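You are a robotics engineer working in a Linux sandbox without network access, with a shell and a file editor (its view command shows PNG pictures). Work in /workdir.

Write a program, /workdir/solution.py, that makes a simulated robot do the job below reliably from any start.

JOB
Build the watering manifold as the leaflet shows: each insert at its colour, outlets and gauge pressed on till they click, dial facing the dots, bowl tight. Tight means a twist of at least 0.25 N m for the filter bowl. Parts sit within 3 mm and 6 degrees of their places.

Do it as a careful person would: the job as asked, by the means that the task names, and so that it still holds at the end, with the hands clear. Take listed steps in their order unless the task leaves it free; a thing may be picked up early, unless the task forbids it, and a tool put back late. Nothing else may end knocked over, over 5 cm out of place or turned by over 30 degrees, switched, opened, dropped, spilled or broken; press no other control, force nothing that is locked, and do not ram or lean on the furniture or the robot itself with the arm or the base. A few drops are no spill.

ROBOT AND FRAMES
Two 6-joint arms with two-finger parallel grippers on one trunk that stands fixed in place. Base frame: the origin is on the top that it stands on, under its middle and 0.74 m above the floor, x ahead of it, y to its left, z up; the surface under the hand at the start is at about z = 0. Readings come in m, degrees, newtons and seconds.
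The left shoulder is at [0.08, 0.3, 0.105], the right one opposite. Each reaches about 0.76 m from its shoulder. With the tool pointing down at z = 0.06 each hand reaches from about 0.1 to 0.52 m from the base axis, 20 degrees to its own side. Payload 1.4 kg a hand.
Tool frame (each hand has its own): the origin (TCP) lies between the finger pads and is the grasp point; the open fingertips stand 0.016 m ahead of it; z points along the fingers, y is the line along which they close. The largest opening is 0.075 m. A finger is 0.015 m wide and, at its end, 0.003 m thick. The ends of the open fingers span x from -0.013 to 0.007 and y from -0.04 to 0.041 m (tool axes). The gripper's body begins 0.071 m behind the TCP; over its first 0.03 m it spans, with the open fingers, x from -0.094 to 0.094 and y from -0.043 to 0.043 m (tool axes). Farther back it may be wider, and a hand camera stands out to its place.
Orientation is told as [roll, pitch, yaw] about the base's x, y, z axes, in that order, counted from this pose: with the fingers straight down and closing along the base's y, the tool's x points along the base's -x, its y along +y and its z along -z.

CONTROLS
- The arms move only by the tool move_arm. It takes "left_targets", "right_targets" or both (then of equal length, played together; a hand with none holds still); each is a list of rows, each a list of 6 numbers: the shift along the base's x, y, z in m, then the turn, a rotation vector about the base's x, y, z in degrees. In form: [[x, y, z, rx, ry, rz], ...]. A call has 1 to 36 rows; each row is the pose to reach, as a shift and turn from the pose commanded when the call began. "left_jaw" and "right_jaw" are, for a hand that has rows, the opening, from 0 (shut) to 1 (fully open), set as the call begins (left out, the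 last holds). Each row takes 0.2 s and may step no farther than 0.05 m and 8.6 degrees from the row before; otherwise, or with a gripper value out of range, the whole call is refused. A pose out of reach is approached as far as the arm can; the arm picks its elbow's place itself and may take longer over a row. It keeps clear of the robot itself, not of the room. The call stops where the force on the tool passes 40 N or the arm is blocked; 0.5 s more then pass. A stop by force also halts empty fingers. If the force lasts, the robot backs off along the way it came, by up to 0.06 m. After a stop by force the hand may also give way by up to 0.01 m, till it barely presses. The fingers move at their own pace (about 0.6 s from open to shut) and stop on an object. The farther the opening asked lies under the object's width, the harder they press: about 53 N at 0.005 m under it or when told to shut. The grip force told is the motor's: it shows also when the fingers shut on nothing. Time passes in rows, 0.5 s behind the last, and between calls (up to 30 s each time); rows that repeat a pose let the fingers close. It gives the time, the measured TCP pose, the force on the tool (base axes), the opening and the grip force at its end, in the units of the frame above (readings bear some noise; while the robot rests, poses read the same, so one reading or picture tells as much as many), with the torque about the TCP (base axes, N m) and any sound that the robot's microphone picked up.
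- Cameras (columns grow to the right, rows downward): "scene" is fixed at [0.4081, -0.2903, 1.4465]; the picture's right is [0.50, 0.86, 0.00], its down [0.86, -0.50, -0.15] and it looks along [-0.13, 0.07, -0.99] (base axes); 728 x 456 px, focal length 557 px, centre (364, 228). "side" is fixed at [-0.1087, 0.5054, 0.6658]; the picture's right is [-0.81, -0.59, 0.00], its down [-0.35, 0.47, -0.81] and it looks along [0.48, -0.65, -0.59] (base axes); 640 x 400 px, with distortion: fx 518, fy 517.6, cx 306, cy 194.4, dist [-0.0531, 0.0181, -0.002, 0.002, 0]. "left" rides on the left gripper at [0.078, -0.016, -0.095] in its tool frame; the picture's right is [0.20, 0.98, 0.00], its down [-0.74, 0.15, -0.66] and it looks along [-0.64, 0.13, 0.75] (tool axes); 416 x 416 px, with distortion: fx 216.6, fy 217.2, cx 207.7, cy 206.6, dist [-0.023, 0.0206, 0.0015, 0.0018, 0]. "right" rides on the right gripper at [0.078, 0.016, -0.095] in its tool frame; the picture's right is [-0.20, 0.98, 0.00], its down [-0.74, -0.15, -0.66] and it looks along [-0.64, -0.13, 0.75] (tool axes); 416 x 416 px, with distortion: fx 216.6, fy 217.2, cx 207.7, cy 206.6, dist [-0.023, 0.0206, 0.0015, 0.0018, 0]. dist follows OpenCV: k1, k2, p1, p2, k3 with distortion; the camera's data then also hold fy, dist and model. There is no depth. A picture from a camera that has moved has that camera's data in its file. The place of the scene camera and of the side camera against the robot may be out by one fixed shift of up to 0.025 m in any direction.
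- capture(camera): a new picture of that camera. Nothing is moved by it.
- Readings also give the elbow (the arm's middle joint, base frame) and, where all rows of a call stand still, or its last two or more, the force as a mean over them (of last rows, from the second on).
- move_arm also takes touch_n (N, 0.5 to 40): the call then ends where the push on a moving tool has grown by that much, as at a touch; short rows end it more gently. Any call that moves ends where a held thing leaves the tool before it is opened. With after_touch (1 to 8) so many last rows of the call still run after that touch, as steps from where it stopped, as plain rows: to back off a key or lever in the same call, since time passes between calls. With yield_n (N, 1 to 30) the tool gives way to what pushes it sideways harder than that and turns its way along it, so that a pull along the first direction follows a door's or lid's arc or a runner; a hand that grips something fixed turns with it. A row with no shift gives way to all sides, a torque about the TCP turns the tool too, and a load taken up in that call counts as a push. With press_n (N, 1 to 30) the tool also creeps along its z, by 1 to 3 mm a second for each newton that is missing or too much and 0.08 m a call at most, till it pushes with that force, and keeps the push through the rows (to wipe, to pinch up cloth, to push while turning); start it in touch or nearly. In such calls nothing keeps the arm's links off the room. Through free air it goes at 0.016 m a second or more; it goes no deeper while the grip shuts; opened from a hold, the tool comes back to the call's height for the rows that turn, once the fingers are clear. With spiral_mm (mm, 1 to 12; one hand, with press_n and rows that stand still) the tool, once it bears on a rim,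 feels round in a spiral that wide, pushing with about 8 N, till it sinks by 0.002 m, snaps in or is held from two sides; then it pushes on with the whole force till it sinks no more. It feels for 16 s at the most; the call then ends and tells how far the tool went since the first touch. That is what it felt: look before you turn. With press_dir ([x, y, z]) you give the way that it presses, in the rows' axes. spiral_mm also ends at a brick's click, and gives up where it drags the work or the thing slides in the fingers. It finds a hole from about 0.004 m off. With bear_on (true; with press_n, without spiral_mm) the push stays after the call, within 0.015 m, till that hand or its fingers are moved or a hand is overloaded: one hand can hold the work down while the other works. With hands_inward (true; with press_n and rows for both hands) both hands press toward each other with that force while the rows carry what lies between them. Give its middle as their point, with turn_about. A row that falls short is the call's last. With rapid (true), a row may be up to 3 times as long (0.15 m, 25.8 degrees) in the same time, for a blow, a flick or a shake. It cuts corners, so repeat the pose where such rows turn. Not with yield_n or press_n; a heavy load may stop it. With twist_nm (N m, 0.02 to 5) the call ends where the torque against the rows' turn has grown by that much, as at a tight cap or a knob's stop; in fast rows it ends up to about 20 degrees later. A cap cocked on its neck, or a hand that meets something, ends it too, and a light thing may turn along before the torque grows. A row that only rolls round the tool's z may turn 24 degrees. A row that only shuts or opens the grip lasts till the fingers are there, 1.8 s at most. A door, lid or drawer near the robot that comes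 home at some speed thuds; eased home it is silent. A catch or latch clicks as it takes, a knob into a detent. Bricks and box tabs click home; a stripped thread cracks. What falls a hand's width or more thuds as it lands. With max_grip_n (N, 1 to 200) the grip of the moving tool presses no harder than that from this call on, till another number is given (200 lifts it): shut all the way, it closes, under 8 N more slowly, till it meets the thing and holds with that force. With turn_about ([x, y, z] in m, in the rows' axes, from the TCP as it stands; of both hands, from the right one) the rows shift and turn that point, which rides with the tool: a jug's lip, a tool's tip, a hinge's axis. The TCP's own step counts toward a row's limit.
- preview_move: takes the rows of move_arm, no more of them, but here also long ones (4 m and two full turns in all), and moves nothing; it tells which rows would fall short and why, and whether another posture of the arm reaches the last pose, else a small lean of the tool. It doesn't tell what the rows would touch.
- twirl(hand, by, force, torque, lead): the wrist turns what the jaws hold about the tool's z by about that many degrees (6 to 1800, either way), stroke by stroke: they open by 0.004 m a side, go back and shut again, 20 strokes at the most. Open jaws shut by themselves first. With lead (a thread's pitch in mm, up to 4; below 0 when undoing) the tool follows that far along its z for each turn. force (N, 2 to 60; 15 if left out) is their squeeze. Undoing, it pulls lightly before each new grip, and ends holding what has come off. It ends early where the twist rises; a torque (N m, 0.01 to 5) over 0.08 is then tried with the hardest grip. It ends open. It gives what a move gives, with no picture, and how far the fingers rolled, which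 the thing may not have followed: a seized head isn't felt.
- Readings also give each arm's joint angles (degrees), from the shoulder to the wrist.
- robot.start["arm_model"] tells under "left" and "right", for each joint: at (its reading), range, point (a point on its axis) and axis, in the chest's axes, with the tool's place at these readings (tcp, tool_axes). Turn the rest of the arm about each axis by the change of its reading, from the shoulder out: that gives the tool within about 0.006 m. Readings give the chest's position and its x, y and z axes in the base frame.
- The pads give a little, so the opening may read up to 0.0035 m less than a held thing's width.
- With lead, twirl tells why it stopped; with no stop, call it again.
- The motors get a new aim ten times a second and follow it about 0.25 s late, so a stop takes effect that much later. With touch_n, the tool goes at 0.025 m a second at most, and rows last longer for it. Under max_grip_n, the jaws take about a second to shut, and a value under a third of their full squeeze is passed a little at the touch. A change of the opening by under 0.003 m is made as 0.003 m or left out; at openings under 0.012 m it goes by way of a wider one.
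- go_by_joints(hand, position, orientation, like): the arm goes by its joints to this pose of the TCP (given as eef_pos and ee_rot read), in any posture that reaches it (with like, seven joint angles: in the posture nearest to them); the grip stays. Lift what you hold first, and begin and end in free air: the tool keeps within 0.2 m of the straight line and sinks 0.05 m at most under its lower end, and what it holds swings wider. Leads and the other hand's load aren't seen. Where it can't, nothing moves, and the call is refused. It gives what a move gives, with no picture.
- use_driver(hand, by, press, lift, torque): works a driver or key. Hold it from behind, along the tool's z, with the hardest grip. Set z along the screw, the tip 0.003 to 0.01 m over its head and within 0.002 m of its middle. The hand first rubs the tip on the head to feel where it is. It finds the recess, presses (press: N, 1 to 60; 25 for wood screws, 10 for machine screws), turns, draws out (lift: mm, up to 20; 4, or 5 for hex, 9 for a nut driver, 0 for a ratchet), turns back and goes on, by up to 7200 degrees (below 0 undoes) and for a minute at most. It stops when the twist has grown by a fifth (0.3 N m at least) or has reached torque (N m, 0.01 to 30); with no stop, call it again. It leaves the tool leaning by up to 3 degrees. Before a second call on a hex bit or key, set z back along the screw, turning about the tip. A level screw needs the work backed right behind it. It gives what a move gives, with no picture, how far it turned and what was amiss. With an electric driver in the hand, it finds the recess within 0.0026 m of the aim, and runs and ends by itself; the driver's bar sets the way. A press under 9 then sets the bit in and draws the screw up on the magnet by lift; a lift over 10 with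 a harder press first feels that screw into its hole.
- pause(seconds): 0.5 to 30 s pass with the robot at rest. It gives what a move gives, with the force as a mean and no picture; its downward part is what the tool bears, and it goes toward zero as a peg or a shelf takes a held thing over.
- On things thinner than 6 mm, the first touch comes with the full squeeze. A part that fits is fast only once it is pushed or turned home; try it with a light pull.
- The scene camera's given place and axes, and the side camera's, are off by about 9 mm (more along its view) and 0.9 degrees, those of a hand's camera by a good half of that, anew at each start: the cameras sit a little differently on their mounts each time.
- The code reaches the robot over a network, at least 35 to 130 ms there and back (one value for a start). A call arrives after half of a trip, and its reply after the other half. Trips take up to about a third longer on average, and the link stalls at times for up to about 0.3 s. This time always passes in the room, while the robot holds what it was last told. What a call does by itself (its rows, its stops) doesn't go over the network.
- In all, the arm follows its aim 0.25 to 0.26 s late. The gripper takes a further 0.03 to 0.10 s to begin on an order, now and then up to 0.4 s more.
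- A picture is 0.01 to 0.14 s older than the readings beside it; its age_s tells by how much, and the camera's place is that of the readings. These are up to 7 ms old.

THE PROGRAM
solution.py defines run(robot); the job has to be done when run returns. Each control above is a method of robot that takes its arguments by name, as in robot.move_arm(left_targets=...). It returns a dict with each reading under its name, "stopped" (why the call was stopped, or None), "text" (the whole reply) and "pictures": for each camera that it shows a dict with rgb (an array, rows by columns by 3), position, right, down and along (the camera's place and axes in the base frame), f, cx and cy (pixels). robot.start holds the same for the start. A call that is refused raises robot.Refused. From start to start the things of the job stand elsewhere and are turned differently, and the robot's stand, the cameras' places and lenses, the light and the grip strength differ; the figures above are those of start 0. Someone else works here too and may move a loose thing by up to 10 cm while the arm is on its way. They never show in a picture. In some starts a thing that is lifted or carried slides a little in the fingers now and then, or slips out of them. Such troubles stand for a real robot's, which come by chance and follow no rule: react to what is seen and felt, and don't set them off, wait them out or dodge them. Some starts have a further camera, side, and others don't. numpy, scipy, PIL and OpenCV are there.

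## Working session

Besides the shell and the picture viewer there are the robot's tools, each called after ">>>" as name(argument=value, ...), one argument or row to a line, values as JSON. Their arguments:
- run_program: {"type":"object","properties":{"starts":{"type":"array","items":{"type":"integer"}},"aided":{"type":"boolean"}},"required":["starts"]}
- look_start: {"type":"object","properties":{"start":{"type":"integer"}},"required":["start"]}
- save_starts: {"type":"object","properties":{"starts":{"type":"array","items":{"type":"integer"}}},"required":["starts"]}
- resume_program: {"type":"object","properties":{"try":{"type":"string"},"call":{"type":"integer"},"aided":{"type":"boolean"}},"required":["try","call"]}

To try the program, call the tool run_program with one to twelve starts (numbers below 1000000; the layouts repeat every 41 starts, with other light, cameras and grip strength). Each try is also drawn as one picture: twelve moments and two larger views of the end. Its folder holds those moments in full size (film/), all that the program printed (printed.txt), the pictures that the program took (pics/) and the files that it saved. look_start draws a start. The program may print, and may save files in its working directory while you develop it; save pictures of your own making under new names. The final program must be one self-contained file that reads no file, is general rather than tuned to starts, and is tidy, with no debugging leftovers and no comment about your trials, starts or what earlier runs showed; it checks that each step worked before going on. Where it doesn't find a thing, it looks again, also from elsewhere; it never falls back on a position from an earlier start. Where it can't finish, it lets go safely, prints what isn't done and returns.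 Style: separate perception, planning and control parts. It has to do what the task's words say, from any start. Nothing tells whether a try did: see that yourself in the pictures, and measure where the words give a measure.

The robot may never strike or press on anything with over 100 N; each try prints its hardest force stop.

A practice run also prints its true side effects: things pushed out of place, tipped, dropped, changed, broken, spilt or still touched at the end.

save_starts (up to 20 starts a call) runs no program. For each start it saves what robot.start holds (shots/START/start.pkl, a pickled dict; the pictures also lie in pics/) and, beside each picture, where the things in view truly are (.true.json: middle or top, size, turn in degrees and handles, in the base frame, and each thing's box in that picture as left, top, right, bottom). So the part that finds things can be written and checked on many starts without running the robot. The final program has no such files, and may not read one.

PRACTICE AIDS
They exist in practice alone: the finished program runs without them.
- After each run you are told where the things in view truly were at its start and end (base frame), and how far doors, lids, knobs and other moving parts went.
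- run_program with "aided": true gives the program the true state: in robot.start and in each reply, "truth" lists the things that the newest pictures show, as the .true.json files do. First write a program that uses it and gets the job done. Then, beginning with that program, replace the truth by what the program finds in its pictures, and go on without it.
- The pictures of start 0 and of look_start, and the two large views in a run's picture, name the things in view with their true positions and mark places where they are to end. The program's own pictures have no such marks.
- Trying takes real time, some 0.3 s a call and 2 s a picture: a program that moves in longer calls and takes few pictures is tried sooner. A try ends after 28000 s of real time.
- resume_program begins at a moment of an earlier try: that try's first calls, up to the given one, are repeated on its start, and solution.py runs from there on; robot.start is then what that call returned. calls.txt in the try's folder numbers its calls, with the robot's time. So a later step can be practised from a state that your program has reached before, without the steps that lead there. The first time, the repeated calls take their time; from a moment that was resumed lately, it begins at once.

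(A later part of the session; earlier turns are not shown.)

View /workdir/v/a.png

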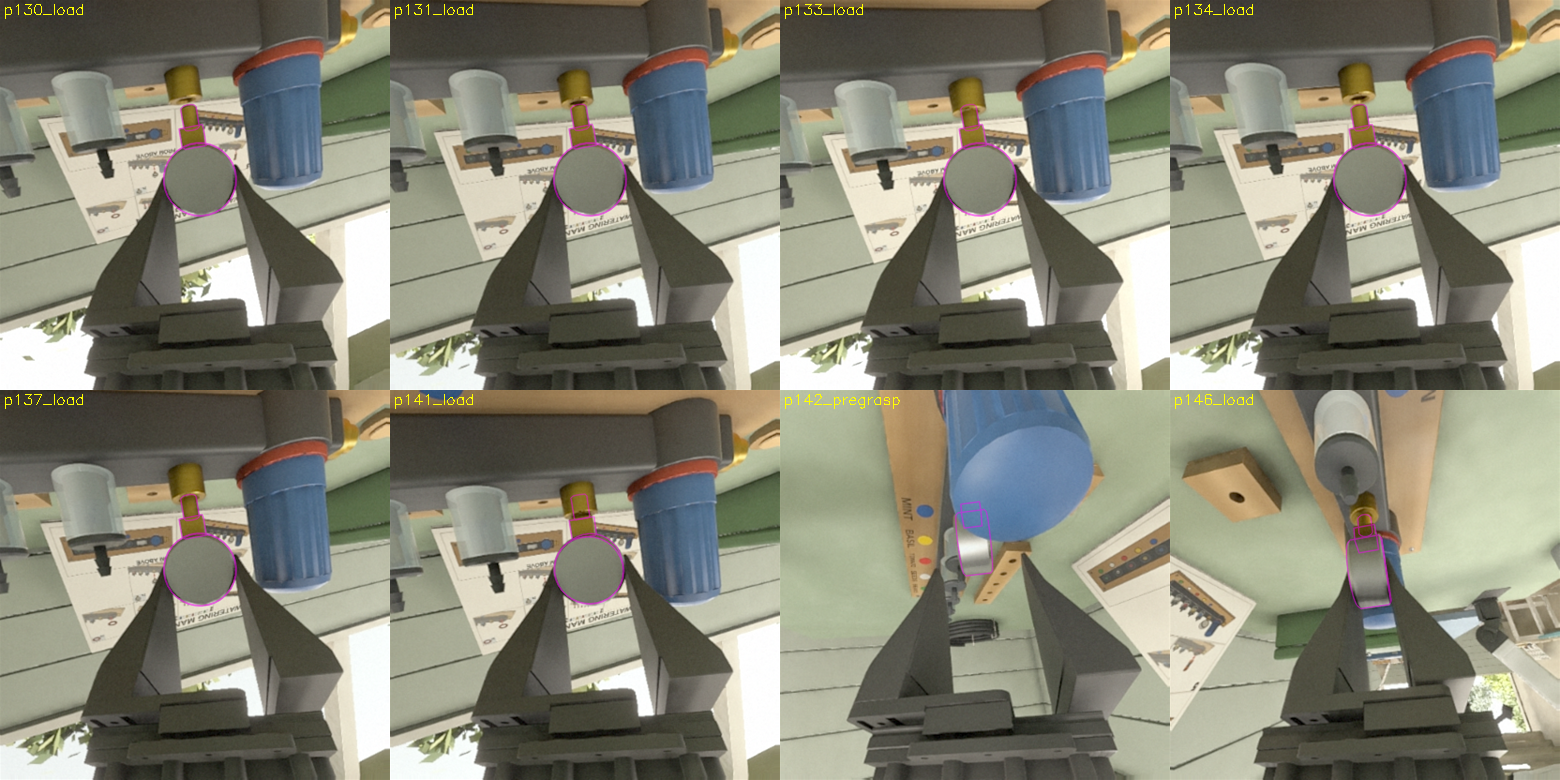

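```bash
cd /workdir; sed -n 1,520p src/c_perception.py
```

```text
# ======================================================================================
# Perception
# ======================================================================================

# A colour is told by log(R/G), log(B/G) and log brightness, each against the bench top.
# For each material: its share of a picture, then mean, spread and correlations (12, 13, 23).
MATERIALS = {
#MAT
}
COLOUR_LOW, COLOUR_STEP, COLOUR_CELLS = np.array([-1.2, -1.7, -2.2]), np.array([0.025, 0.025, 0.1]), (128, 128, 36)


def evidence_tables():
    """For each material and colour cell: the log odds that a pixel shows that material."""
    cells = np.stack(np.meshgrid(*map(np.arange, COLOUR_CELLS), indexing="ij"), -1).reshape(-1, 3)
    colours = (COLOUR_LOW + (cells + 0.5) * COLOUR_STEP).astype(np.float32)
    density, anything = {}, 1e-3
    for name, (share, mean, spread, (ab, ac, bc)) in MATERIALS.items():
        root = np.linalg.cholesky(np.array([[1, ab, ac], [ab, 1, bc], [ac, bc, 1]]) * np.outer(spread, spread))
        squared = (((colours - mean) @ np.linalg.inv(root).T) ** 2).sum(1)
        density[name] = (0.07 / np.linalg.det(root) * (1 + squared / 8) ** -5.5).astype(np.float32)
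        anything = anything + share * density[name]
    return {name: np.clip(np.log(value / anything + 1e-9), -3, 3).astype(np.float32)
            for name, value in density.items()}


EVIDENCE = evidence_tables()


def told_camera(picture):
    """The camera's pose as the robot tells it."""
    pose = shift(*np.array(picture["position"]) * 1000)
    u, _, v = np.linalg.svd(np.array([picture["right"], picture["down"], picture["along"]]).T)
    pose[:3, :3] = u @ v
    return pose


def sample(image, pixels, border=None):
    pixels = np.asarray(pixels, np.float32)
    grid = pixels if pixels.ndim == 3 else pixels[None]
    mode = cv2.BORDER_REPLICATE if border is None else cv2.BORDER_CONSTANT
    values = cv2.remap(image, grid[..., 0], grid[..., 1], cv2.INTER_LINEAR, borderMode=mode, borderValue=border or 0)
    return values if pixels.ndim == 3 else values[0]


def fill_hull(image, pixels, value):
    hull = cv2.convexHull(np.round(np.clip(pixels, -3000, 3000) * 16).astype(np.int32))
    cv2.fillConvexPoly(image, hull, value, shift=4)


class View:
    """An undistorted picture with its camera's pose.

    One mask tells which pixels are in the open, another which of those are still unexplained.
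    """

    def __init__(self, picture, pose):
        self.focal = np.array([picture["f"], picture.get("fy", picture["f"])])
        self.centre = np.array([picture["cx"], picture["cy"]])
        self.rgb = np.asarray(picture["rgb"], np.float32)
        self.size = self.rgb.shape[1::-1]
        if np.any(picture.get("dist", 0)):
            lens = np.array([[self.focal[0], 0, self.centre[0]], [0, self.focal[1], self.centre[1]], [0, 0, 1]])
            maps = cv2.initUndistortRectifyMap(lens, np.array(picture["dist"], float), None, lens,
                                               self.size, cv2.CV_32FC1)
            self.rgb = np.maximum(cv2.remap(self.rgb, *maps, cv2.INTER_CUBIC, borderMode=cv2.BORDER_REPLICATE), 0)
        self.pose = pose
        self.open, self.fresh = np.ones((2, *self.rgb.shape[:2]), np.float32)
        self.cells = None

    def without(self, points):
        """The same view with a convex thing hidden."""
        view = copy.copy(self)
        view.open, view.fresh = self.open.copy(), self.fresh.copy()
        view.hide(points, 3)
        return view

    @property
    def eye(self):
        return self.pose[:3, 3]

    def project(self, points):
        local = (np.asarray(points) - self.eye) @ self.pose[:3, :3]
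        return local[..., :2] / np.maximum(local[..., 2:], 5) * self.focal + self.centre

    def on_plane(self, pixels, z):
        pixels = np.asarray(pixels, float)
        rays = np.c_[(pixels - self.centre) / self.focal, np.ones(len(pixels))] @ self.pose[:3, :3].T
        return self.eye + rays * ((z - self.eye[2]) / np.minimum(rays[:, 2], -0.02))[:, None]

    def in_front(self, points):
        return (np.atleast_2d(points) - self.eye) @ self.pose[:3, 2] > 20

    def sees(self, points):
        return (sample(self.open, self.project(np.atleast_2d(points)), 0) > 0.99) & self.in_front(points)

    def hide(self, points, margin=2):
        """Marks the outline of a convex thing as not in the open."""
        pixels = self.project(points)
        fill_hull(self.open, (pixels[:, None] + circle(margin, count=8)[:, :2]).reshape(-1, 2), 0)
        self.fresh *= self.open

    def colours(self):
        """Colour features, with the most common greenish colour of the picture as the bench's."""
        logs = np.log(cv2.GaussianBlur(self.rgb, (0, 0), 0.6) + 12)
        features = np.dstack([logs[..., 0] - logs[..., 1], logs[..., 2] - logs[..., 1], logs.mean(2)])
        rows, columns = np.nonzero(self.open[::4, ::4])
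        ground = self.on_plane(np.c_[columns, rows] * 4, 0)
        some = features[::4, ::4][rows, columns]
        greenish = (some[:, 0] > -0.35) & (some[:, 0] < 0.06) & (some[:, 0] + some[:, 1] < -0.08) & (some[:, 2] > 4.2)
        on_bench = greenish & (length((ground[:, :2] - (330, -200)) / (270, 500)) < 1)
        some = some[on_bench if on_bench.sum() > 100 else greenish if greenish.any() else slice(None)]
        bench = np.median(some, axis=0)
        for reach in (0.12, 0.08):
            near = length((some - bench) / (1, 1, 5)) < reach
            bench = np.median(some[near], axis=0) if near.any() else bench
        return features - bench

    def evidence(self, material):
        if self.cells is None:
            cells = np.clip((self.colours() - COLOUR_LOW) / COLOUR_STEP, 0, np.subtract(COLOUR_CELLS, 1))
            self.cells = np.ravel_multi_index(cells.astype(int).transpose(2, 0, 1), COLOUR_CELLS)
        return EVIDENCE[material][self.cells]

    def bare(self):
        return np.maximum(self.evidence("bench"), self.evidence("shadow")) > -0.7


def visible_pieces(shape, pose, eye):
    """The pieces that face the eye, the farthest first. Of a gauge's steel, what is upright mirrors the bench."""
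    eye = place(inverse(pose), eye)
    looks = {"case": "mirror", "back": "steel"} if abs(pose[2, 1]) > 0.7 else {"case": "steel", "back": "mirror"}
    pieces = [replace(piece, material=looks[piece.material]) if piece.material in looks else piece
              for piece in shape.pieces if piece.normal is None or (eye - piece.points[0]) @ piece.normal > 0]
    return sorted(pieces, key=lambda piece: -abs(piece.level - eye[2]))


# ----- Coarse search: slide a drawing of the thing over the colour evidence. -----

def match(view, shape, poses, reach, cell, ranked=True):
    """Slides each pose along the bench by up to reach; gives (score, pose) pairs, if ranked the best first.

    The picture and the drawing are both cast onto a level plane through the thing. The score
    is the evidence summed over the drawing, in mm2, less the like colour just around it.
    """
    middle = place(poses[0], shape.middle)

    def cast(points):
        rays = points - view.eye
        return (view.eye + rays * ((middle[2] - view.eye[2]) / np.minimum(rays[:, 2:], -8)) - middle)[:, :2] / cell

    half = int(min(max(np.abs(cast(place(pose, shape.points))).max() for pose in poses), 150)) + 4
    slide = int(np.ceil(reach / cell))
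    steps = np.arange(-half - slide, half + slide + 1) * cell
    pixels = view.project(middle + np.dstack([*np.meshgrid(steps, steps), np.zeros((len(steps),) * 2)]))
    shown = [visible_pieces(shape, pose, view.eye) for pose in poses]
    materials = sorted({piece.material for pieces in shown for piece in pieces} & set(MATERIALS))
    layers = [sample(view.evidence(material) * view.fresh, pixels, 0) for material in materials]
    alike = np.maximum(np.max(layers, axis=0), 0)
    results = []
    for pose, pieces in zip(poses, shown):
        drawing = np.zeros((2 * half + 1,) * 2, np.uint8)
        for piece in pieces:
            label = materials.index(piece.material) + 1 if piece.material in materials else 255
            fill_hull(drawing, cast(place(pose, piece.points)) + half, label)
        body = (drawing > 0).astype(np.uint8)
        rim = cv2.dilate(body, np.ones((7, 7), np.uint8)) - cv2.dilate(body, np.ones((3, 3), np.uint8))
        score = -0.7 * cv2.matchTemplate(alike, rim.astype(np.float32), cv2.TM_CCORR)
        for label, layer in enumerate(layers, 1):
            score += cv2.matchTemplate(layer, (drawing == label).astype(np.float32), cv2.TM_CCORR)
        _, best, _, (column, row) = cv2.minMaxLoc(score)
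        results.append((best * cell ** 2, shift((column - slide) * cell, (row - slide) * cell) @ pose))
    return sorted(results, key=lambda result: -result[0]) if ranked else results


def agreement(view, shape, pose):
    """Mean evidence over the thing's drawing (-3 to 3), and the share of it that is in the open."""
    drawing, pieces = draw(view, shape, pose)
    total = count = 0.0
    for label, piece in enumerate(pieces, 1):
        if piece.material in MATERIALS:
            weights = view.fresh[drawing == label]
            total += view.evidence(piece.material)[drawing == label] @ weights
            count += weights.sum()
    whole = cv2.contourArea(cv2.convexHull(view.project(place(pose, shape.points)).astype(np.float32)))
    return total / max(count, 1), view.fresh[drawing > 0].sum() / max(whole, 1)


def stands_out(view, shape, pose):
    """Whether bare bench, or what is known already, shows around the thing."""
    body = (draw(view, shape, pose)[0] > 0).astype(np.uint8)
    around = cv2.dilate(body, np.ones((13, 13), np.uint8)) > cv2.dilate(body, np.ones((5, 5), np.uint8))
    return (view.bare()[around] | (view.fresh[around] == 0)).mean() > 0.55


def draw(view, shape, pose):
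    pieces = visible_pieces(shape, pose, view.eye)
    drawing = np.zeros(view.open.shape, np.uint8)
    for label, piece in enumerate(pieces, 1):
        fill_hull(drawing, view.project(place(pose, piece.points)), label)
    return drawing, pieces


# ----- Fine fit: pull a model's edges onto the picture's edges. -----

@dataclass
class Edges:
    """Points of a model, the picture's normal at each, and how far off the picture's edge lies.

    The weights tell how plain each edge is, the dues how surely it ought to show.
    """
    points: np.ndarray
    normals: np.ndarray
    offsets: np.ndarray
    weights: np.ndarray
    dues: np.ndarray


def scan_lines(view, points, normals, reach):
    steps = np.arange(-reach - 1.5, reach + 1.6, 0.5)
    return steps[2:-2], view.project(points)[:, None] + steps[:, None] * normals[:, None]


def strongest(points, normals, steps, strength, reach, gate=1.0, due=1.0):
    """Picks the strongest step near the middle of each scan line, to a fraction of a pixel."""
    rows = np.arange(len(points))
    peaks = (strength[:, 1:-1] >= strength[:, :-2]) & (strength[:, 1:-1] >= strength[:, 2:])
    merit = (strength * gate * np.exp(-0.5 * (steps / reach) ** 2))[:, 1:-1] * peaks
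    best = merit.argmax(1) + 1
    before, peak, after = (strength[rows, best + k] for k in (-1, 0, 1))
    offsets = steps[best] + 0.25 * np.clip((before - after) / np.minimum(before - 2 * peak + after, -1e-6), -2, 2)
    return Edges(points, normals, offsets, np.clip((merit[rows, best - 1] - 6) / 30, 0, 1), np.full(len(rows), due))


def marked_edges(view, points, tangents, outward, contrast, reach):
    """Finds edges whose change of colour, going outward, is known."""
    pixels = view.project(points)
    normals = unit((view.project(points + 0.1 * tangents) - pixels)[:, ::-1] * (1, -1))
    across = ((view.project(points + outward) - pixels) * normals).sum(1)
    normals *= np.sign(across)[:, None]
    steps, lines = scan_lines(view, points, normals, reach)
    signal = (sample(view.rgb, lines) * unit(contrast)[:, None]).sum(2)
    edges = strongest(points, normals, steps, signal[:, 4:] - signal[:, :-4], reach)
    edges.weights *= (sample(view.open, pixels, 0) > 0.99) & (np.abs(across) > 0.3)
    return edges


def leaving(view, material, lines):
    """For each step along the scan lines: how sure it is that the material ends there, from 0 to 1."""
    if material in ("mirror", "steel"):
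        return 0.8
    inward = np.pad(sample(view.evidence(material), lines), ((0, 0), (2, 2)), "edge")
    return np.clip((inward[:, :-8] - inward[:, 8:]) / 2, 0, 1)


def shape_edges(view, shape, pose, reach):
    """Finds the outlines between the thing's materials and around it."""
    drawing, pieces = draw(view, shape, pose)
    names = np.array([""] + [piece.material for piece in pieces])
    limit = np.subtract(view.size, 1)
    found = []
    for piece in (p for p in pieces if p.material in (*MATERIALS, "hollow", "mirror")):
        world = place(pose, piece.points)
        pixels = view.project(world)
        loop = cv2.convexHull(pixels.astype(np.float32), returnPoints=False)[:, 0]
        loop = np.r_[loop, loop[0]]
        run = np.r_[0, np.cumsum(length(np.diff(pixels[loop], axis=0)))]
        if not 6 < run[-1] < 3000:
            continue
        spots = np.arange(0.7, run[-1], max(2.0, run[-1] / 120))
        points = np.stack([np.interp(spots, run, world[loop, k]) for k in range(3)], 1)
        index = np.searchsorted(run, spots)
        normals = unit(pixels[loop[index]] - pixels[loop[index - 1]])[:, ::-1] * (1, -1)
        pixels = view.project(points)
        inner, outer = (names[drawing[tuple(np.clip(np.round(pixels + side * normals), 0, limit).astype(int).T[::-1])]]
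                        for side in (-1.2, 2.0))
        keep = (inner == piece.material) & (outer != piece.material)
        keep &= sample(view.open, pixels + 2 * normals, 0) * sample(view.open, pixels - 2 * normals, 0) > 0.99
        material = piece.material
        if material == "hollow":
            material, normals = shape.pieces[0].material, -normals
        if keep.any():
            steps, lines = scan_lines(view, points[keep], normals[keep], reach + 0.5)
            colours = sample(view.rgb, lines)
            found.append(strongest(points[keep], normals[keep], steps, length(colours[:, 4:] - colours[:, :-4]),
                                   reach, leaving(view, material, lines), 0.3 if material == "mirror" else 1.0))
    if not found:
        return Edges(np.zeros((0, 3)), np.zeros((0, 2)), *np.zeros((3, 0)))
    return Edges(*(np.concatenate([getattr(e, name) for e in found]) for name in Edges.__annotations__))


def spread(shifts, turns, axes=np.eye(4)):
    """Information matrix of a pose that is known within these deviations along the given axes."""
    both = np.kron(np.eye(2), axes[:3, :3])
    return both @ np.diag(1.0 / np.r_[np.broadcast_to(shifts, 3), np.broadcast_to(turns, 3)] ** 2) @ both.T


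@dataclass
class Fit:
    pose: np.ndarray
    support: float
    share: float
    information: np.ndarray


def fit_pose(view, find_edges, pose, prior, pivot, reaches=(3, 2.5, 2, 2), expected=None, swell=1e-3):
    """Robust least squares on the edges that find_edges(view, pose, reach) gives.

    The prior is the information about the expected pose, at the pivot (in the thing's frame).
    All edges may seem swollen alike, by about swell pixels, so that size tells little of distance.
    The support is the number of edge points that lie on the model at the end; share is their share.
    """
    expected = pose if expected is None else expected
    known = np.pad(prior, (0, 1))
    known[6, 6] = swell ** -2
    for reach in reaches:
        about = place(pose, pivot)
        edges = find_edges(view, pose, reach)
        local = (edges.points - view.eye) @ view.pose[:3, :3]
        scaled = edges.normals * view.focal / local[:, 2:]
        push = np.c_[scaled, -(scaled * local[:, :2]).sum(1) / local[:, 2]] @ view.pose[:3, :3].T
        rows = np.c_[push, np.cross(edges.points - about, push) * RAD, np.ones(len(push))]
        step, pull = np.zeros(7), np.r_[prior @ gap(pose, expected, pivot), 0]
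        for width in (reach / 2, reach / 3, reach / 4, reach / 4):
            robust = edges.weights / (1 + ((edges.offsets - rows @ step) / width) ** 2) / EDGE_NOISE ** 2
            information = rows.T @ (rows * robust[:, None])
            step = np.linalg.solve(information + known, rows.T @ (robust * edges.offsets) + pull)
        pose = nudged(pose, step[:6], about)
    support = edges.dues @ ((np.abs(edges.offsets - rows @ step) < 0.8) & (edges.weights > 0.1))
    return Fit(pose, support, support / max(edges.dues.sum(), 1), information[:6, :6])


EDGE_NOISE = 0.8


def fit_shape(view, shape, pose, prior, **options):
    return fit_pose(view, lambda seen, now, reach: shape_edges(seen, shape, now, reach),
                    pose, prior, shape.middle, swell=0.4, **options)


# ----- The board as the landmark for all cameras. -----

def board_marks():
    """Edge points with outward direction, colour change and the range of facing that shows them."""
    dots = ((50, 90, 170), (215, 175, 40), (200, 50, 50), (215, 205, 195), (60, 135, 60))
    wood, top, marks = np.array([190, 135, 85]), BOARD_HIGH[2], []

    def add(points, outward, contrast, facing=(-1, 1)):
        marks.append(np.c_[points, np.broadcast_to(outward, points.shape),
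                           np.tile(np.r_[contrast, facing], (len(points), 1))])

    def add_circle(x, y, z, radius, count, *more):
        add(circle(radius, z, count, x, y), circle(1, 0, count), *more)

    for x, dot in zip(PORT_X, dots):
        add_circle(x, DOT_Y, top, DOT_RADIUS, 24, wood - dot)
        add_circle(x, 0, 54.47, 5.77, 16, (1, 1, 1))
    add_circle(GAUGE_X, 0, 56.65, 5.24, 16, (1, 1, 0))
    add_circle(GAUGE_X, 0, 56.65, 10.79, 24, (-1, -0.8, 0.5), (-1, 0))
    add_circle(HEAD_X, 0, 59.23, 13.3, 32, (1, 1, 1), (0, 1))
    foot = circle(HEAD_RADIUS, top, 48, HEAD_X)
    foot = foot[np.abs(foot[:, 1]) > 23]
    add(foot, unit(foot - (HEAD_X, 0, top)), (1, 0.5, 0), (0.1, 1))
    (x0, y0, _), (x1, y1, _) = BOARD_LOW, BOARD_HIGH
    for a, b, outward in (((x0, y0), (x1, y0), (0, -1, 0)), ((x0, y1), (x1, y1), (0, 1, 0)),
                          ((x0, y0), (x0, y1), (-1, 0, 0)), ((x1, y0), (x1, y1), (1, 0, 0))):
        add(along([(*a, top), (*b, top)], 7)[0], outward, (-1, 1, 0.3), (-1, 0.02))
        add(along([(*a, 0), (*b, 0)], 14)[0], outward, (-1, 1, 0.3), (0.1, 1))
    for side in (-1, 1):
        add(along([(-185, side * BODY_HALF, top), (115, side * BODY_HALF, top)], 7)[0],
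            (0, side, 0), (1, 0.5, 0), (0.1, 1))
    return np.vstack(marks)


BOARD_MARKS = board_marks()


def board_edges(view, pose, reach, mounted=()):
    """Finds the board's marks, but for those behind the manifold or a mounted part (points, in its frame)."""
    points, outward, contrast, facing = np.split(BOARD_MARKS, (3, 6, 9), axis=1)
    eye = place(inverse(pose), view.eye)
    sight = unit(eye - points)
    turned = (outward * sight).sum(1)
    shown = (turned > facing[:, 0]) & (turned < facing[:, 1])

    def crossing(z):
        return (points + sight * ((z - points[:, 2]) / sight[:, 2])[:, None]).T[:2]

    for z in (18, 26, 34, BODY_TOP, PORT_TOP):
        x, y = crossing(z)
        behind = (np.abs(y) < (BODY_HALF + 1.5 if z <= BODY_TOP else 12)) & (x > -285) & (x < 122)
        behind |= np.hypot(x - HEAD_X, y) < (HEAD_RADIUS + 2 if z <= BODY_TOP else 20)
        shown &= ~behind | (points[:, 2] > 20) | (facing[:, 0] > 0) & (points[:, 2] > 5)
    for part in mounted:
        low, high = part.min(0), part.max(0)
        for z in np.arange(high[2], low[2], -6):
            x, y = crossing(z)
            shown &= (np.hypot(x - (low[0] + high[0]) / 2, y) > (high[0] - low[0]) / 2 + 2) | (points[:, 2] > z)
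    world = place(pose, points)
    shown &= view.sees(world)
    shown[0] |= not shown.any()
    outward = outward[shown] @ pose[:3, :3].T
    return marked_edges(view, world[shown], np.cross(pose[:3, 2], outward), outward, contrast[shown], reach)


# ----- The fingers, which tell where a hand's camera sits on its mount. -----

def hide_gripper(view, tool, opening, margin=2):
    for sign in (-1, 1):
        for rows in (slice(0, 5), slice(4, 8), slice(7, None)):
            view.hide(place(tool, finger_points(sign, opening, rows)), margin)
    view.hide(place(tool, corners((-94, -65, -110), (8, 65, -56))), margin + 2)


def finger_marks(opening):
    """Edge points of both fingers in the tool frame, with tangent and outward direction."""
    marks = []
    for sign in (-1, 1):
        z = FINGER_Z[1:-1]
        outer = np.c_[FINGER_FRONT + 0 * z, FINGER_THICK[1:-1], z]
        inner = np.c_[FINGER_BACK[1:7], pad_recess(z[:6]), z[:6]]
        tip = [(FINGER_FRONT, 0.6, FINGER_TIP), (FINGER_FRONT, 1.6, FINGER_TIP)]
        for line, outward, spacing in ((outer, (0, 1, 0), 2), (inner, (0, -1, 0), 3), (tip, (0, 0, 1), 0.25)):
            points, tangents = along((np.array(line) + (0, opening / 2, 0)) * (1, sign, 1), spacing)
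            marks.append(np.c_[points, tangents, np.tile(np.multiply(outward, (1, sign, 1)), (len(points), 1))])
    return np.split(np.vstack(marks), 3, axis=1)


def find_camera_mount(pictures, nominal, opening):
    """The camera's pose in the tool frame, from pictures of the open fingers; None if unclear."""
    view = View({**pictures[0], "rgb": np.mean([p["rgb"] for p in pictures], axis=0)}, nominal)
    points, tangents, outward = finger_marks(opening)
    brightness = cv2.GaussianBlur(np.log(view.rgb.mean(2) + 20), (0, 0), 1)
    random, best = np.random.default_rng(0), np.zeros(3)
    for scatter in (6, 3, 1.5, 0.7):
        shifts = best + (random.normal(size=(600, 3)) * scatter * (0.7, 0.7, 1.4)) @ nominal[:3, :3].T
        shifts[0] = best
        pixels = view.project(points + shifts[:, None])
        aside = 2 * unit(view.project(points + 0.1 * outward + shifts[:, None]) - pixels)
        steps = np.clip(sample(brightness, pixels + aside) - sample(brightness, pixels - aside), -0.2, 0.4)
        best = shifts[steps.sum(1).argmax()]

    def edges(seen, tool, reach):
        return marked_edges(seen, place(tool, points), tangents, outward, np.ones_like(points), reach)

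    fit = fit_pose(view, edges, shift(*best), spread((3.5, 3.5, 6), 0.35, nominal), nominal[:3, 3],
                   (4, 3, 2, 2), np.eye(4))
    return inverse(fit.pose) @ nominal if fit.support > 0.7 * len(points) else None


def find_board(view):
    """The board's pose from an overview, in which it may stand anywhere on the bench."""
    about = BOARD.middle * (1, 1, 0)
    poses = [flat(330, -200, yaw) @ shift(*-about) for yaw in range(0, 360, 6)]
    pose = match(view, BOARD, poses, 360, 7)[0][1]
    pose = match(view, BOARD, [nudged(pose, (0, 0, 0, 0, 0, yaw), place(pose, about)) for yaw in range(-4, 5)], 12, 2.5)
    return fit_pose(view, board_edges, pose[0][1], spread((30, 30, 20), (0.7, 0.7, 10)), about, (3, 2, 1.5, 1.5))


def sight_board(view, board, mounted, pivot, doubt):
    """The board as a hand camera shows it, if it is within doubt mm of its expected pose; else None."""
    local = place(inverse(board), pivot)
    prior = spread(doubt, doubt / 6 + 0.5)
    starts = [board]
    if doubt > 8:
        poses = [nudged(board, (0, 0, z, 0, 0, yaw), pivot) for z in (-10, 0, 10) for yaw in range(-10, 11, 2)]
        starts += [pose for _, pose in match(view, BOARD, poses, doubt, 3)[:4]]
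    reaches = (9, 7, 5, 4, 3, 2, 2) if doubt > 8 else (5, 3, 2, 2)
    edges = functools.partial(board_edges, mounted=mounted)
    fit = max((fit_pose(view, edges, start, prior, local, reaches) for start in starts),
              key=lambda candidate: candidate.support)
    return fit if fit.support > (60 if doubt > 8 else 25) and fit.share > 0.55 else None


class Calibration:
    """How an arm truly stands for given readings, learnt from sightings of the board.

    The unknowns are the joints' offsets, their sag under the arm's weight, the pose of the
    arm's foot, and the camera's pose on its mount.
    """
    GUESS = np.r_[np.zeros(6), 0.2, 1.0, 0.4, 0, 0, 0, 0, -0.6, 0, np.zeros(6)]
    DOUBT = np.r_[3, 3, 3, 4, 4, 4, 0.2, 0.4, 0.3, 10, 10, 1.5, 0.25, 0.35, 0.001, 3.5, 3.5, 6, 0.35, 0.35, 0.35]

    def __init__(self, side, mount):
        self.side, self.base_mount = side, mount
        self.doubt, self.sightings = self.DOUBT.copy(), []
        self.take(self.GUESS)

    def take(self, values):
        self.values = values
        self.foot = nudged(np.eye(4), values[9:15], ARM_BASE[self.side])
        self.mount = nudged(self.base_mount, values[15:])

    def set_mount(self, mount):
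        self.base_mount = self.mount = mount
        self.doubt[15:] = 0.8, 0.8, 0.8, 0.3, 0.3, 0.3

    def error(self, joints):
        upper, hand, bend = joints[..., 1] * RAD, joints[..., 1:4].sum(-1) * RAD, joints[..., 4] * RAD
        load = np.stack([np.sin(upper), np.sin(hand) * np.cos(bend), np.sin(bend) * np.cos(hand)], -1)
        return self.values[:6] + load * self.values[6:9] @ np.eye(6)[[1, 3, 4]]

    def tool(self, read):
        return self.foot @ forward(self.side, read + self.error(read))

    def readings_for(self, tool):
        """The joint readings at which the tool has this pose."""
        joints = solve_joints(self.side, inverse(self.foot) @ tool)
        return joints - self.error(joints - self.error(joints))

    def add(self, read, view, fit, pivot):
        noise = np.linalg.inv(fit.information + spread(30, 10)) + np.linalg.inv(spread(0.45, 0.25))
        weight = np.linalg.cholesky(np.linalg.inv(noise)).T
        self.sightings.append((read, inverse(view.pose) @ fit.pose, pivot, weight))

    def solve(self, board, leading):
        """Fits the unknowns. The leading arm's swing defines the world, so it places the board too."""
        doubt = np.r_[self.doubt, (60, 60, 10) if leading else (1e-3,) * 3]
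```

```bash
cd /workdir; sed -n 520,1032p src/c_perception.py
```

```text
        doubt = np.r_[self.doubt, (60, 60, 10) if leading else (1e-3,) * 3]
        if leading:
            doubt[[0, 9, 10]] = 1e-3

        def moved(scaled):
            step = scaled * doubt
            self.take(self.GUESS + step[:-3])
            return board @ flat(*step[-3:])

        def misfit(scaled):
            now = moved(scaled)
            errors = [weight @ gap(now, self.tool(read) @ self.mount @ seen, pivot)
                      for read, seen, pivot, weight in self.sightings]
            return np.concatenate([scaled] + [error / (1 + error @ error / 30) ** 0.25 for error in errors])

        return moved(least_squares(misfit, np.r_[self.values - self.GUESS, 0, 0, 0] / doubt, xtol=1e-4, ftol=1e-4).x)


def hide_arm(view, side, joints, margin):
    """Hides the grey pixels on an arm's foot, links and hand; margin is in mm."""
    links = link_poses(side, joints)
    foot = ARM_BASE[side] * (1, 1, 0)
    bends = [foot, links[1][:3, 3], links[2][:3, 3], place(links[2], (-60, 0, 60)), links[3][:3, 3], links[4][:3, 3],
             place(links[3], (-70, 0, 74))]
    ball = np.vstack([place(turn(axis, 90), circle(48 + margin, count=8)) for axis in range(3)])
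    blocks = [np.vstack([a + ball, b + ball]) for a, b in zip(bends, bends[1:])]
    for pose, low, high in ((shift(*foot), (-38, -102, 0), (38, 102, 20)), (links[-1], (-95, -60, -166), (8, 60, -45)),
                            (links[-1], (-20, -45, -45), (8, 45, 16)), (links[-1], (0, -36, -135), (103, 36, -80))):
        blocks.append(place(pose, corners(np.subtract(low, margin), np.add(high, margin))))
    hide_grey(view, blocks)


def hide_grey(view, blocks):
    covered = np.zeros(view.open.shape, np.uint8)
    for points in blocks:
        if view.in_front(points).all():
            fill_hull(covered, view.project(points), 1)
    grey = np.max([view.evidence(material) for material in ("dark", "white", "steel", "glass")], axis=0) > -0.5
    view.open[(covered > 0) & (cv2.dilate(grey.astype(np.uint8), np.ones((3, 3), np.uint8)) > 0)] = 0
    view.fresh *= view.open


def hide_robot(view, postures, margin):
    for side, joints in postures.items():
        hide_arm(view, side, joints, margin)
    ring = circle(55 + margin, count=12)
    hide_grey(view, [np.vstack([low + ring, high + ring]) for low, high in zip(MAST, MAST[1:])])


def hide_surroundings(view, board):
    """Leaves out what lies beyond the work area."""
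    rows, columns = np.nonzero(view.fresh)
    ground = place(inverse(board), view.on_plane(np.c_[columns, rows], 20))[:, :2]
    view.fresh[rows, columns] = ((ground > WORK_AREA[0]) & (ground < WORK_AREA[1])).all(1)


# ----- Finding the things on the bench. -----

def find_large(view, kind, board):
    """The leaflet behind the board, or the tool case or the hose beside it; None if it isn't seen."""
    shape = SHAPES[kind]
    ahead, reach, yaws, least = {"leaflet": (220, 280, range(-30, 31, 10), 30000), "hose": (0, 620, [0], 8000),
                                 "case": (0, 720, range(0, 180, 10), 20000)}[kind]
    _, pose = match(view, shape, [board @ flat(0, ahead, yaw) for yaw in yaws], reach, 10)[0]
    score, pose = match(view, shape, [pose @ turn(2, yaw) for yaw in range(-6, 7, 2)], 30, 4)[0]
    if score < least:
        return None
    return Thing(kind, fit_shape(view, shape, pose, spread((10, 10, 0.1), (0.01, 0.01, 3))).pose)


def outline(view, points, margin):
    """A mask of a convex thing and of what lies within margin mm around it."""
    pad = circle(1.5 + margin * view.focal[0] / length(points.mean(0) - view.eye), count=8)[:, :2]
    covered = np.zeros(view.open.shape, np.uint8)
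    fill_hull(covered, (view.project(points)[:, None] + pad).reshape(-1, 2), 1)
    return covered > 0


def grown(mask):
    return cv2.dilate(mask.astype(np.uint8), np.ones((2, 2))) > 0


def explain_leaflet(view, leaflet, margin):
    """Hides the printed sheet, but for its lowest strip, in front of which a part may show."""
    sheet = leaflet.pose @ turn(0, LEAFLET_SLOPE)
    view.hide(place(sheet, corners((-LEAFLET_HALF - margin, 45, 0), (LEAFLET_HALF + margin, LEAFLET_TALL + margin, 0))))
    printed = (view.evidence("white") > view.evidence("steel") + 1) | (view.evidence("wood") > -0.3)
    view.fresh[outline(view, leaflet.points, margin) & grown(printed)] = 0


def explain(view, thing, margin):
    """Marks the pixels on and around a known thing that have its colours."""
    if thing.kind == "leaflet" and view.in_front(thing.points).any():
        explain_leaflet(view, thing, margin)
    elif view.in_front(thing.middle)[0]:
        for piece in visible_pieces(thing.shape, thing.pose, view.eye):
            if piece.material in MATERIALS:
                names = LOOKALIKES.get(piece.material, [piece.material])
                alike = np.max([view.evidence(name) for name in names], axis=0) > -0.3
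                view.fresh[outline(view, place(thing.pose, piece.points), margin) & grown(alike)] = 0


LOOKALIKES = {"glass": ("glass", "white", "steel"), "steel": ("steel", "white", "glass", "dark"),
              "white": ("white", "steel"), "brass": ("brass", "yellow", "orange"), "paint": ("paint", "green"),
              "dark": ("dark", "steel"), "orange": ("orange", "red", "brass"), "red": ("red", "orange")}

# For each kind: the materials that give it away, the size of their patch, and the agreement that it needs.
TELLTALES = {
    "strip": (("wood",), 70, 1.0), "holder": (("wood",), 45, 1.0), "rest": (("wood",), 36, 1.0),
    "bowl": (("blue",), 50, 1.5), "ring": (("red",), 70, 1.2), "screen": (("orange",), 24, 0.8),
    "gauge": (("steel", "white", "brass"), 36, 0.6), "outlet": (("glass", "dark"), 28, 0.5),
    **{colour: ((colour,), 14, 1.0) for colour in COLOURS},
}


def blobs(view, kind, area, count):
    """The likeliest points, just over the bench, for a thing of this kind."""
    materials, size, _ = TELLTALES[kind]
    (x0, y0), (x1, y1) = area
    grid = np.dstack(np.meshgrid(np.arange(x0, x1, size / 6), np.arange(y0, y1, size / 6), 18))
    evidence = np.max([view.evidence(material) for material in materials], axis=0)
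    strength = sample(np.maximum(evidence, -0.5) * view.fresh, view.project(grid), 0)
    strength = strength * ((grid - view.eye) @ view.pose[:3, 2] > 40)
    strength = cv2.GaussianBlur(strength, (0, 0), 1.8) - cv2.GaussianBlur(np.maximum(strength, 0), (0, 0), 6)
    peaks = (strength >= cv2.dilate(strength, np.ones((9, 9), np.uint8))) & (strength > 0.15)
    return grid[peaks][np.argsort(-strength[peaks])[:count]]


@functools.lru_cache(maxsize=None)
def stances(kind):
    """The ways in which a thing rests on a level top, each with how likely it is."""
    if kind not in PARTS or kind == "ring":
        return [(turn(2, yaw), 1) for yaw in range(0, {"strip": 180, "holder": 90}.get(kind, 1), 6)]
    yaws, tall = range(0, 360, 20), 2 * SHAPES[kind].middle[2]
    ways = [(turn(2, yaw), 1) for yaw in (yaws if kind == "gauge" else [0])]
    ways += [(lying(kind, 0, 0, yaw, 0, flip), 0.8 if kind in COLOURS else 1)
             for yaw in yaws for flip in range(1 + (kind == "gauge"))]
    if kind in (*COLOURS, "bowl"):
        ways.append((shift(z=tall) @ turn(0, 180), 0.5))
    if kind in COLOURS:
        ways += [(shift(z=3) @ turn(2, yaw) @ turn(1, 40), 0.6) for yaw in range(0, 360, 30)]
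    if kind == "gauge":
        ways += [(shift(z=4.3) @ turn(2, yaw) @ turn(1, 67), 0.9) for yaw in yaws]
    return ways


def tops_under(point, things, margin):
    """The heights of the flat wooden tops that lie under a point, and of the bench if it shows there."""
    tops, bare = [], True
    for thing in things:
        if thing.kind in ("board", "strip", "holder"):
            solid = thing.solids[0]
            outside = (np.abs(place(inverse(solid.pose), point)) - solid.half)[:2].max()
            tops += [2 * solid.half[2]] * int(outside < margin)
            bare &= outside > -margin
    return tops + [0.0] * int(bare)


def sockets(kind, things):
    """The points at which a part's foot stands in the thing that is made for it."""
    points = []
    for thing in things:
        if thing.kind == "strip" and kind in COLOURS:
            points += [place(thing.pose, (x, 0, STRIP_FLOOR)) for x in range(-96, 97, 3)]
        if thing.kind == "holder" and kind == "gauge":
            points.append(place(thing.pose, (0, 0, HOLDER_FLOOR)))
    return points


def rests_on_wood(view, point):
    """Whether the ring's wooden rest shows in the middle of a ring near the point."""
    return sample(view.evidence("wood"), view.project(point + np.vstack([circle(4), circle(9)]))).mean() > 0


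@dataclass
class Sighting:
    thing: Thing
    score: float


def sight_thing(view, kind, point, things):
    """Readings of a thing of this kind that shows near the point: one for each stance, the best first."""
    size = length(np.ptp(SHAPES[kind].points, axis=0))
    pixel = length(view.eye - point) / view.focal[0]
    cell, reach = max(size / 36, 0.7 * pixel), 6 + size / (3 if kind == "strip" else 4)
    levels = [(z, False) for z in tops_under(point, things, 30)] if kind in PARTS else [(0.0, False)]
    if kind == "ring" and rests_on_wood(view, point):
        levels = [(RING_REST, False)]
    holes = [hole for hole in sockets(kind, things) if length((hole - point)[:2]) < 45]
    levels += [(hole[2], True) for hole in holes[:1]]
    best = {}
    for z, sunk in levels:
        shape = Thing(kind, np.eye(4), sunk).shape
        ways = [(shift(z=z) @ pose, likely) for pose, likely in stances(kind) if not sunk or lean(pose) < 1]
        middles = [place(pose, shape.middle) for pose, _ in ways]
        poses = [shift(*view.on_plane(view.project([point]), middle[2])[0] - middle) @ pose
                 for middle, (pose, _) in zip(middles, ways)]
        for (score, pose), (_, likely) in zip(match(view, shape, poses, reach, cell, False), ways):
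            thing, stance = Thing(kind, pose, sunk), (z, sunk, round(lean(pose)))
            if sunk:
                fits = min(length(hole - pose[:3, 3]) for hole in holes) < 3 + 1.5 * pixel
            else:
                fits = kind not in PARTS or z in (RING_REST, *tops_under(thing.middle, things, pixel))
            score *= (likely * (1.1 if sunk or z == RING_REST else 0.85 if z else 1)) ** min(pixel / 2, 1)
            if fits and score > (best[stance].score if stance in best else 0):
                best[stance] = Sighting(thing, score)
    sightings = sorted(best.values(), key=lambda seen: -seen.score)
    sightings = [seen for seen in sightings[:4 if pixel < SHARP else 1] if seen.score > 0.5 * sightings[0].score]
    for thing in (seen.thing for seen in sightings if len(stances(kind)) > 1):
        turned = [nudged(thing.pose, (0, 0, 0, 0, 0, yaw), thing.middle) for yaw in (0, -3, 3, -6, 6, -9, 9)]
        thing.pose = match(view, thing.shape, turned, 2 * cell, cell)[0][1]
    return sightings


def sight_again(view, thing):
    """A reading of a thing in about the pose that it was known to have."""
    score, pose = match(view, thing.shape, [thing.pose], 8, 1)[0]
    return Sighting(Thing(thing.kind, pose, thing.sunk), score)


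def is_there(view, thing):
    quality, share = agreement(view, thing.shape, thing.pose)
    return share > 0.5 and quality > TELLTALES[thing.kind][2]


def best_reading(view, things, known, close):
    """The likeliest of several readings of one thing, or None. In a close picture it is the edges that choose."""
    rivals = [Thing(thing.kind, thing.pose, thing.sunk, grain=length(thing.middle - view.eye) / view.focal[0])
              for thing in things if is_there(view, thing) and stands_out(view, thing.shape, thing.pose)]
    rivals = [thing for thing in rivals if not close or thing.grain < SHARP and refine(view, thing, known)]
    for thing in rivals:
        thing.rivals = rivals
    return max(rivals, key=lambda thing: thing.share + 0.05 * (thing is rivals[0]) - oddness(thing), default=None)


def find_things(view, wanted, known, area, close):
    """Finds up to so many things of each wanted kind, the plainest first, and marks them in the view.

    A thing that a close picture bears out only weakly comes last, and counts only where one was expected.
    """
    found, weak, missing = [], [], dict(wanted)
    recalled = [sight_again(view, thing) for thing in known if close and thing.kind in wanted and not thing.mounted
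                and thing.grain < SHARP and view.sees(thing.middle)[0]]

    def accept(thing):
        found.append(thing)
        missing[thing.kind] -= 1
        explain(view, thing, 1.5)

    for _ in range(2):
        groups = [sight_thing(view, kind, point, known)
                  for kind, count in missing.items() if count > 0 for point in blobs(view, kind, area, count + 2)]
        groups = sorted(filter(None, groups), key=lambda group: -group[0].score) + [[seen] for seen in recalled]
        for first, *others in ([seen.thing for seen in group] for group in groups):
            others += [seen.thing for seen in recalled if seen.thing.kind == first.kind and seen.thing is not first
                       and length(view.project(seen.thing.middle) - view.project(first.middle)) < 15]
            thing = best_reading(view, [first, *others], known, close) if missing[first.kind] > 0 else None
            if thing is not None and close and thing.share < 0.6:
                weak.append(thing)
            elif thing is not None:
                accept(thing)
        if not found:
            break
    for thing in sorted(weak, key=lambda thing: -thing.share):
        expected = any(old.kind == thing.kind and length(old.middle - thing.middle) < 30 for old in known)
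        if expected and missing[thing.kind] > 0 and is_there(view, thing):
            accept(thing)
    return found


SHARP = 1.6     # mm to a pixel
RESTING, PROPPED = spread((6, 6, 0.3), (0.2, 0.2, 8)), spread((6, 6, 0.5), 12)


def is_propped(thing):
    """Whether it neither stands nor lies flat."""
    heights = np.abs(thing.pose[2, 1:3] if thing.kind == "gauge" else thing.pose[2, 2:3])
    return bool(((heights > 0.09) & (heights < 0.995)).any())


def oddness(thing):
    """A cost for resting in a way that is rare: leaning, upside down, or on top of something."""
    if thing.kind not in PARTS:
        return 0.0
    return 0.1 * is_propped(thing) + 0.1 * (thing.kind in COLOURS) * ((lean(thing.pose) > 135) + (thing.middle[2] > 24))


def ribs_uppermost(view, pose):
    """A bowl's pose, turned end for end if its ribs show at the end that was taken for its smooth mouth."""
    angles = (heading(place(inverse(pose), view.eye)) + np.linspace(-55, 55, 45)) * RAD
    ribbing = []
    for heights in (np.arange(9.0, 17), np.arange(61.0, 69)):
        points = np.dstack(np.broadcast_arrays(25 * np.cos(angles), 25 * np.sin(angles), heights[:, None]))
        pixels = view.project(place(pose, points))
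        shown = sample(view.open, pixels, 0).min(0) > 0.99
        bends = np.abs(np.diff(np.log(sample(view.rgb, pixels).mean((0, 2)) + 10), 2))
        ribbing.append(np.r_[bends[shown[2:] & shown[:-2]], 0].mean())
    trace("   ribs", ribbing[0], ribbing[1])  #DBG
    return pose if ribbing[1] > ribbing[0] else pose @ shift(z=77) @ turn(0, 180)


def facing(view, pose):
    """How squarely the camera looks at a gauge's dial (1) or at its back (-1)."""
    return -unit(place(inverse(pose), view.eye) - (0, 0, 45))[1]


def dial_as_seen(view, pose):
    """A gauge's pose, turned about if the face that shows is printed but was taken for the back, or the reverse."""
    side = np.sign(facing(view, pose))
    across, up = np.meshgrid(*[np.arange(-20, 20.1, 0.8)] * 2)
    pixels = view.project(place(pose, np.dstack(np.broadcast_arrays(across, -10 * side, 45 + up))))
    brightness = cv2.GaussianBlur(np.log(sample(view.rgb, pixels).mean(2) + 10), (0, 0), 1)
    inner = (np.hypot(across, up) < 13) & (sample(view.open, pixels, 0) > 0.99)
    printing = np.r_[np.abs(brightness - cv2.GaussianBlur(brightness, (0, 0), 2))[inner], 0].mean()
    trace("   dial", facing(view, pose), printing)  #DBG
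    return pose if (printing > 0.015) == (side > 0) else pose @ turn(2, 180)


def fit_propped(view, shape, pose, floor):
    """Fits a thing that may be tipped in any way, with its lowest point at the floor's height."""
    sight = place(pose, shape.middle) - view.eye
    for reach in (5, 4, 3, 2, 2, 2):
        rise = floor - place(pose, shape.points)[:, 2].min()
        fit = fit_shape(view, shape, shift(*sight * rise / sight[2]) @ pose, PROPPED, reaches=(reach,))
        pose = fit.pose
    return fit


def fit_resting(view, shape, pose, props):
    """Fits a thing as it rests by itself or, if that is plainly better, as it leans on one of the props."""
    level = fit_shape(view, shape, pose, RESTING, reaches=(4, 3, 2, 2))
    if not 0.25 < level.share < 0.8 or props.gaps(place(level.pose, shape.points)).min() > 5:
        return level
    floor, middle = place(pose, shape.points)[:, 2].min(), place(level.pose, shape.middle)
    tips = [np.zeros(3), *(20 * sign * np.cross(UP, level.pose[:3, 2]) for sign in (1, -1) if level.share < 0.62)]
    propped = max((fit_propped(view, shape, nudged(level.pose, np.r_[0, 0, 0, tip], middle), floor) for tip in tips),
                  key=lambda fit: fit.share)
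    return propped if propped.share > level.share + 0.12 and propped.share > 0.55 else level


def refine(view, thing, known):
    """Fits a thing to the edges of a close picture. False if they don't bear it out."""
    fit = fit_shape(view, thing.shape, thing.pose, RESTING, reaches=(4, 3, 2))
    if thing.kind == "bowl":
        fit.pose = ribs_uppermost(view, fit.pose)
    if thing.kind == "gauge" and abs(facing(view, fit.pose)) > 0.4:
        fit.pose = dial_as_seen(view, fit.pose)
    if thing.kind in PARTS:
        props = Room([solid for other in known if length(other.middle - thing.middle) > 15 or other.kind != thing.kind
                      for solid in other.solids])
        fit = fit_resting(view, thing.shape, fit.pose, props)
    trace("   refine", thing.kind, thing.middle, "lean", lean(thing.pose).round(), lean(fit.pose).round(), thing.sunk, fit.support, fit.share)  #DBG
    thing.pose, thing.share = fit.pose, fit.share
    return fit.share > 0.4 and fit.support > 12


def refit(view, shape, pose, prior, starts):
    """Fits a thing that is expected at the pose. If that fit is poor, it tries the steps from there.

    Even then the thing stays where it was expected in all that the picture doesn't tell.
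    """
    fit = fit_shape(view, shape, pose, prior, reaches=(5, 3, 2, 2))
    if fit.share < 0.7:
        others = [fit_shape(view, shape, nudged(pose, step, place(pose, shape.middle)), prior, reaches=(5, 3, 2))
                  for step in starts]
        other = max(others, key=lambda candidate: candidate.support)
        other = fit_shape(view, shape, other.pose, prior / 9, reaches=(2, 2, 2), expected=pose)
        fit = other if other.support > 1.2 * fit.support + 4 else fit
    return fit


def sight_load(view, kind, tool, hold):
    """Where a part is between the fingers, in which it may have slid or tipped."""
    view = copy.copy(view)
    view.open = np.ones_like(view.open)
    steps = itertools.product((-5, 0, 5), (-4, 0, 4, 8), (-14, 0, 14))
    starts = [np.r_[tool[:3, :3] @ (x, 0, z), tool[:3, 1] * tip] for x, z, tip in steps]
    return refit(view, SHAPES[kind], tool @ hold, spread((1.2, 0.4, 1.2), (1, 2, 1), tool), starts)


def sight_placed(view, part):
    """Where a part is that was last seen resting near its pose."""
    starts = [np.r_[x, y, 0, 0, 0, 0] for x in (-5, 0, 5) for y in (-5, 0, 5)]
    tipping = 3 if is_propped(part) else 0.7
    return refit(view, part.shape, part.pose, spread((3, 3, 1.2), (tipping, tipping, 4)), starts)


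def bears_out(view, part, fit):
    """Whether both the edges and the colours show the part where it was fitted."""
    trace("   agreement", agreement(view, part.shape, fit.pose))  #DBG
    return fit.share > 0.38 and fit.support > 15 and agreement(view, part.shape, fit.pose)[0] > -0.3


def cross_check(view, thing):
    """Gives a thing that one of its readings which a picture from another side bears out best."""
    def merit(reading):
        fit = sight_placed(view, reading)
        apart = length(gap(reading.pose, fit.pose, reading.shape.middle)[:3])
        trace("   cross", reading.middle, lean(reading.pose).round(), reading.sunk, reading.share, fit.share, apart)  #DBG
        return reading.share + fit.share - apart / 12 - oddness(reading)

    best = max(thing.rivals, key=merit)
    thing.pose, thing.sunk = best.pose, best.sunk


def sight_seated(view, kind, home):
    """Where a part is that was put into its seat, in which it may stand too high, or turned."""
    starts = [np.r_[0, 0, z, 0, 0, yaw] for z in (0, -4, 4, 8, 12) for yaw in range(0, 180 if kind == "gauge" else 1, 22)]
    fit = refit(view, Thing(kind, home, kind in PEGS).shape, home, spread((0.5, 0.5, 6), (2, 2, 30)), starts)
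    if kind == "gauge" and abs(facing(view, fit.pose)) > 0.4:
        fit.pose = dial_as_seen(view, fit.pose)
    return fit


class World:
    """What is known to be on the bench. A part that is in a hand is not in it."""

    def __init__(self, board):
        self.things = [Thing("board", board)]
        self.overview = None
        self.phantoms = []          # what the overview seemed to show, but close pictures didn't

    @property
    def board(self):
        return self.things[0].pose

    def loose(self, kind):
        return [thing for thing in self.things if thing.kind == kind and not thing.mounted]

    def mounted(self):
        """The points of each mounted part, in the board's frame."""
        return [place(inverse(self.board), thing.points) for thing in self.things if thing.mounted]

    def solids(self, without=None):
        return [solid for thing in self.things if thing is not without for solid in thing.solids]

    def unblocked(self, view, part):
        """The view with those parts hidden that stand between the eye and this one."""
        sights = np.linspace(part.points[::8], view.eye, 40).reshape(-1, 3)
        for thing in self.things:
            beside = thing.kind in PARTS and length((thing.middle - part.middle)[:2]) > 20
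            if beside and Room(thing.solids).gaps(sights).min() < 0:
                view = view.without(thing.points)
        return view

    def forget(self, thing):
        self.things = [other for other in self.things if other is not thing]

    def doubt(self, thing):
        """Forgets a thing that close pictures didn't show, and keeps the overview from finding it again."""
        self.forget(thing)
        if thing.grain > SHARP:
            self.phantoms.append(thing)

    def move(self, pose):
        for thing in self.things:
            thing.pose = pose @ thing.pose

    def survey(self, view):
        """Takes in a picture of the whole bench."""
        explain(view, self.things[0], 1)
        for kind in LARGE:
            thing = find_large(view, kind, self.board)
            if thing is not None:
                self.things = [other for other in self.things if other.kind != kind] + [thing]
                explain(view, thing, 8)
        for thing in self.phantoms:
            explain(view, thing, 3)
        self.observe(view, place(self.board, (50, 50, 0)), 620, close=False)
        for kind in TELLTALES:
            for surplus in self.loose(kind)[:-max(self.missing(kind), 1)]:
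                self.forget(surplus)
        self.overview = view

    def missing(self, kind):
        """How many things of a kind are loose, here or in a hand."""
        return PARTS.get(kind, 1) - sum(thing.mounted and thing.kind == kind for thing in self.things)

    def observe(self, view, centre, reach, close=True):
        """Takes in what a picture shows within reach of the centre."""
        area, margin = (centre[:2] - reach, centre[:2] + reach), 5 if close else 2
        hide_surroundings(view, self.board)
        for thing in self.things:
            if thing.mounted or thing.kind not in TELLTALES:
                explain(view, thing, margin)
        self.things = [thing for thing in self.things if not self.has_gone(view, thing)]
        for thing in self.things:
            if close and view.sees(thing.points).mean() < 0.5 and length(thing.middle - centre) > 30:
                explain(view, thing, margin)
        for kinds in (("strip", "holder"), (*PARTS, "rest")):
            for thing in find_things(view, {kind: self.missing(kind) for kind in kinds}, self.things, area, close):
                self.merge(thing)
            for thing in self.things:
                if thing.kind in kinds:
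                    explain(view, thing, margin)

    def has_gone(self, view, thing):
        """Whether the picture plainly shows that a loose thing is not where it was."""
        if thing.mounted or thing.kind not in TELLTALES or not view.sees(thing.middle)[0]:
            return False
        pixel = length(thing.middle - view.eye) / view.focal[0]
        sight = np.linspace(thing.middle, view.eye, 60)[1:]
        if pixel > 1.5 * thing.grain + 1 or Room(self.solids(thing)).gaps(sight).min() < 5:
            return False
        _, pose = match(view, thing.shape, [thing.pose], 4 + 4 * max(pixel, thing.grain), max(pixel, 1))[0]
        return agreement(view, thing.shape, thing.pose)[1] > 0.7 and not is_there(view, Thing(thing.kind, pose, thing.sunk))

    def merge(self, thing):
        """Adds a sighting, unless a sharper one of the same thing is known."""
        apart = {old: length((old.middle - thing.middle)[:2]) for old in self.loose(thing.kind)}
        if not any(old.grain < 0.6 * thing.grain and way < 5 * thing.grain for old, way in apart.items()):
            same = max(22, np.ptp(thing.shape.points[:, 0]) / 3)
            self.things = [old for old in self.things if apart.get(old, np.inf) > same] + [thing]
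```

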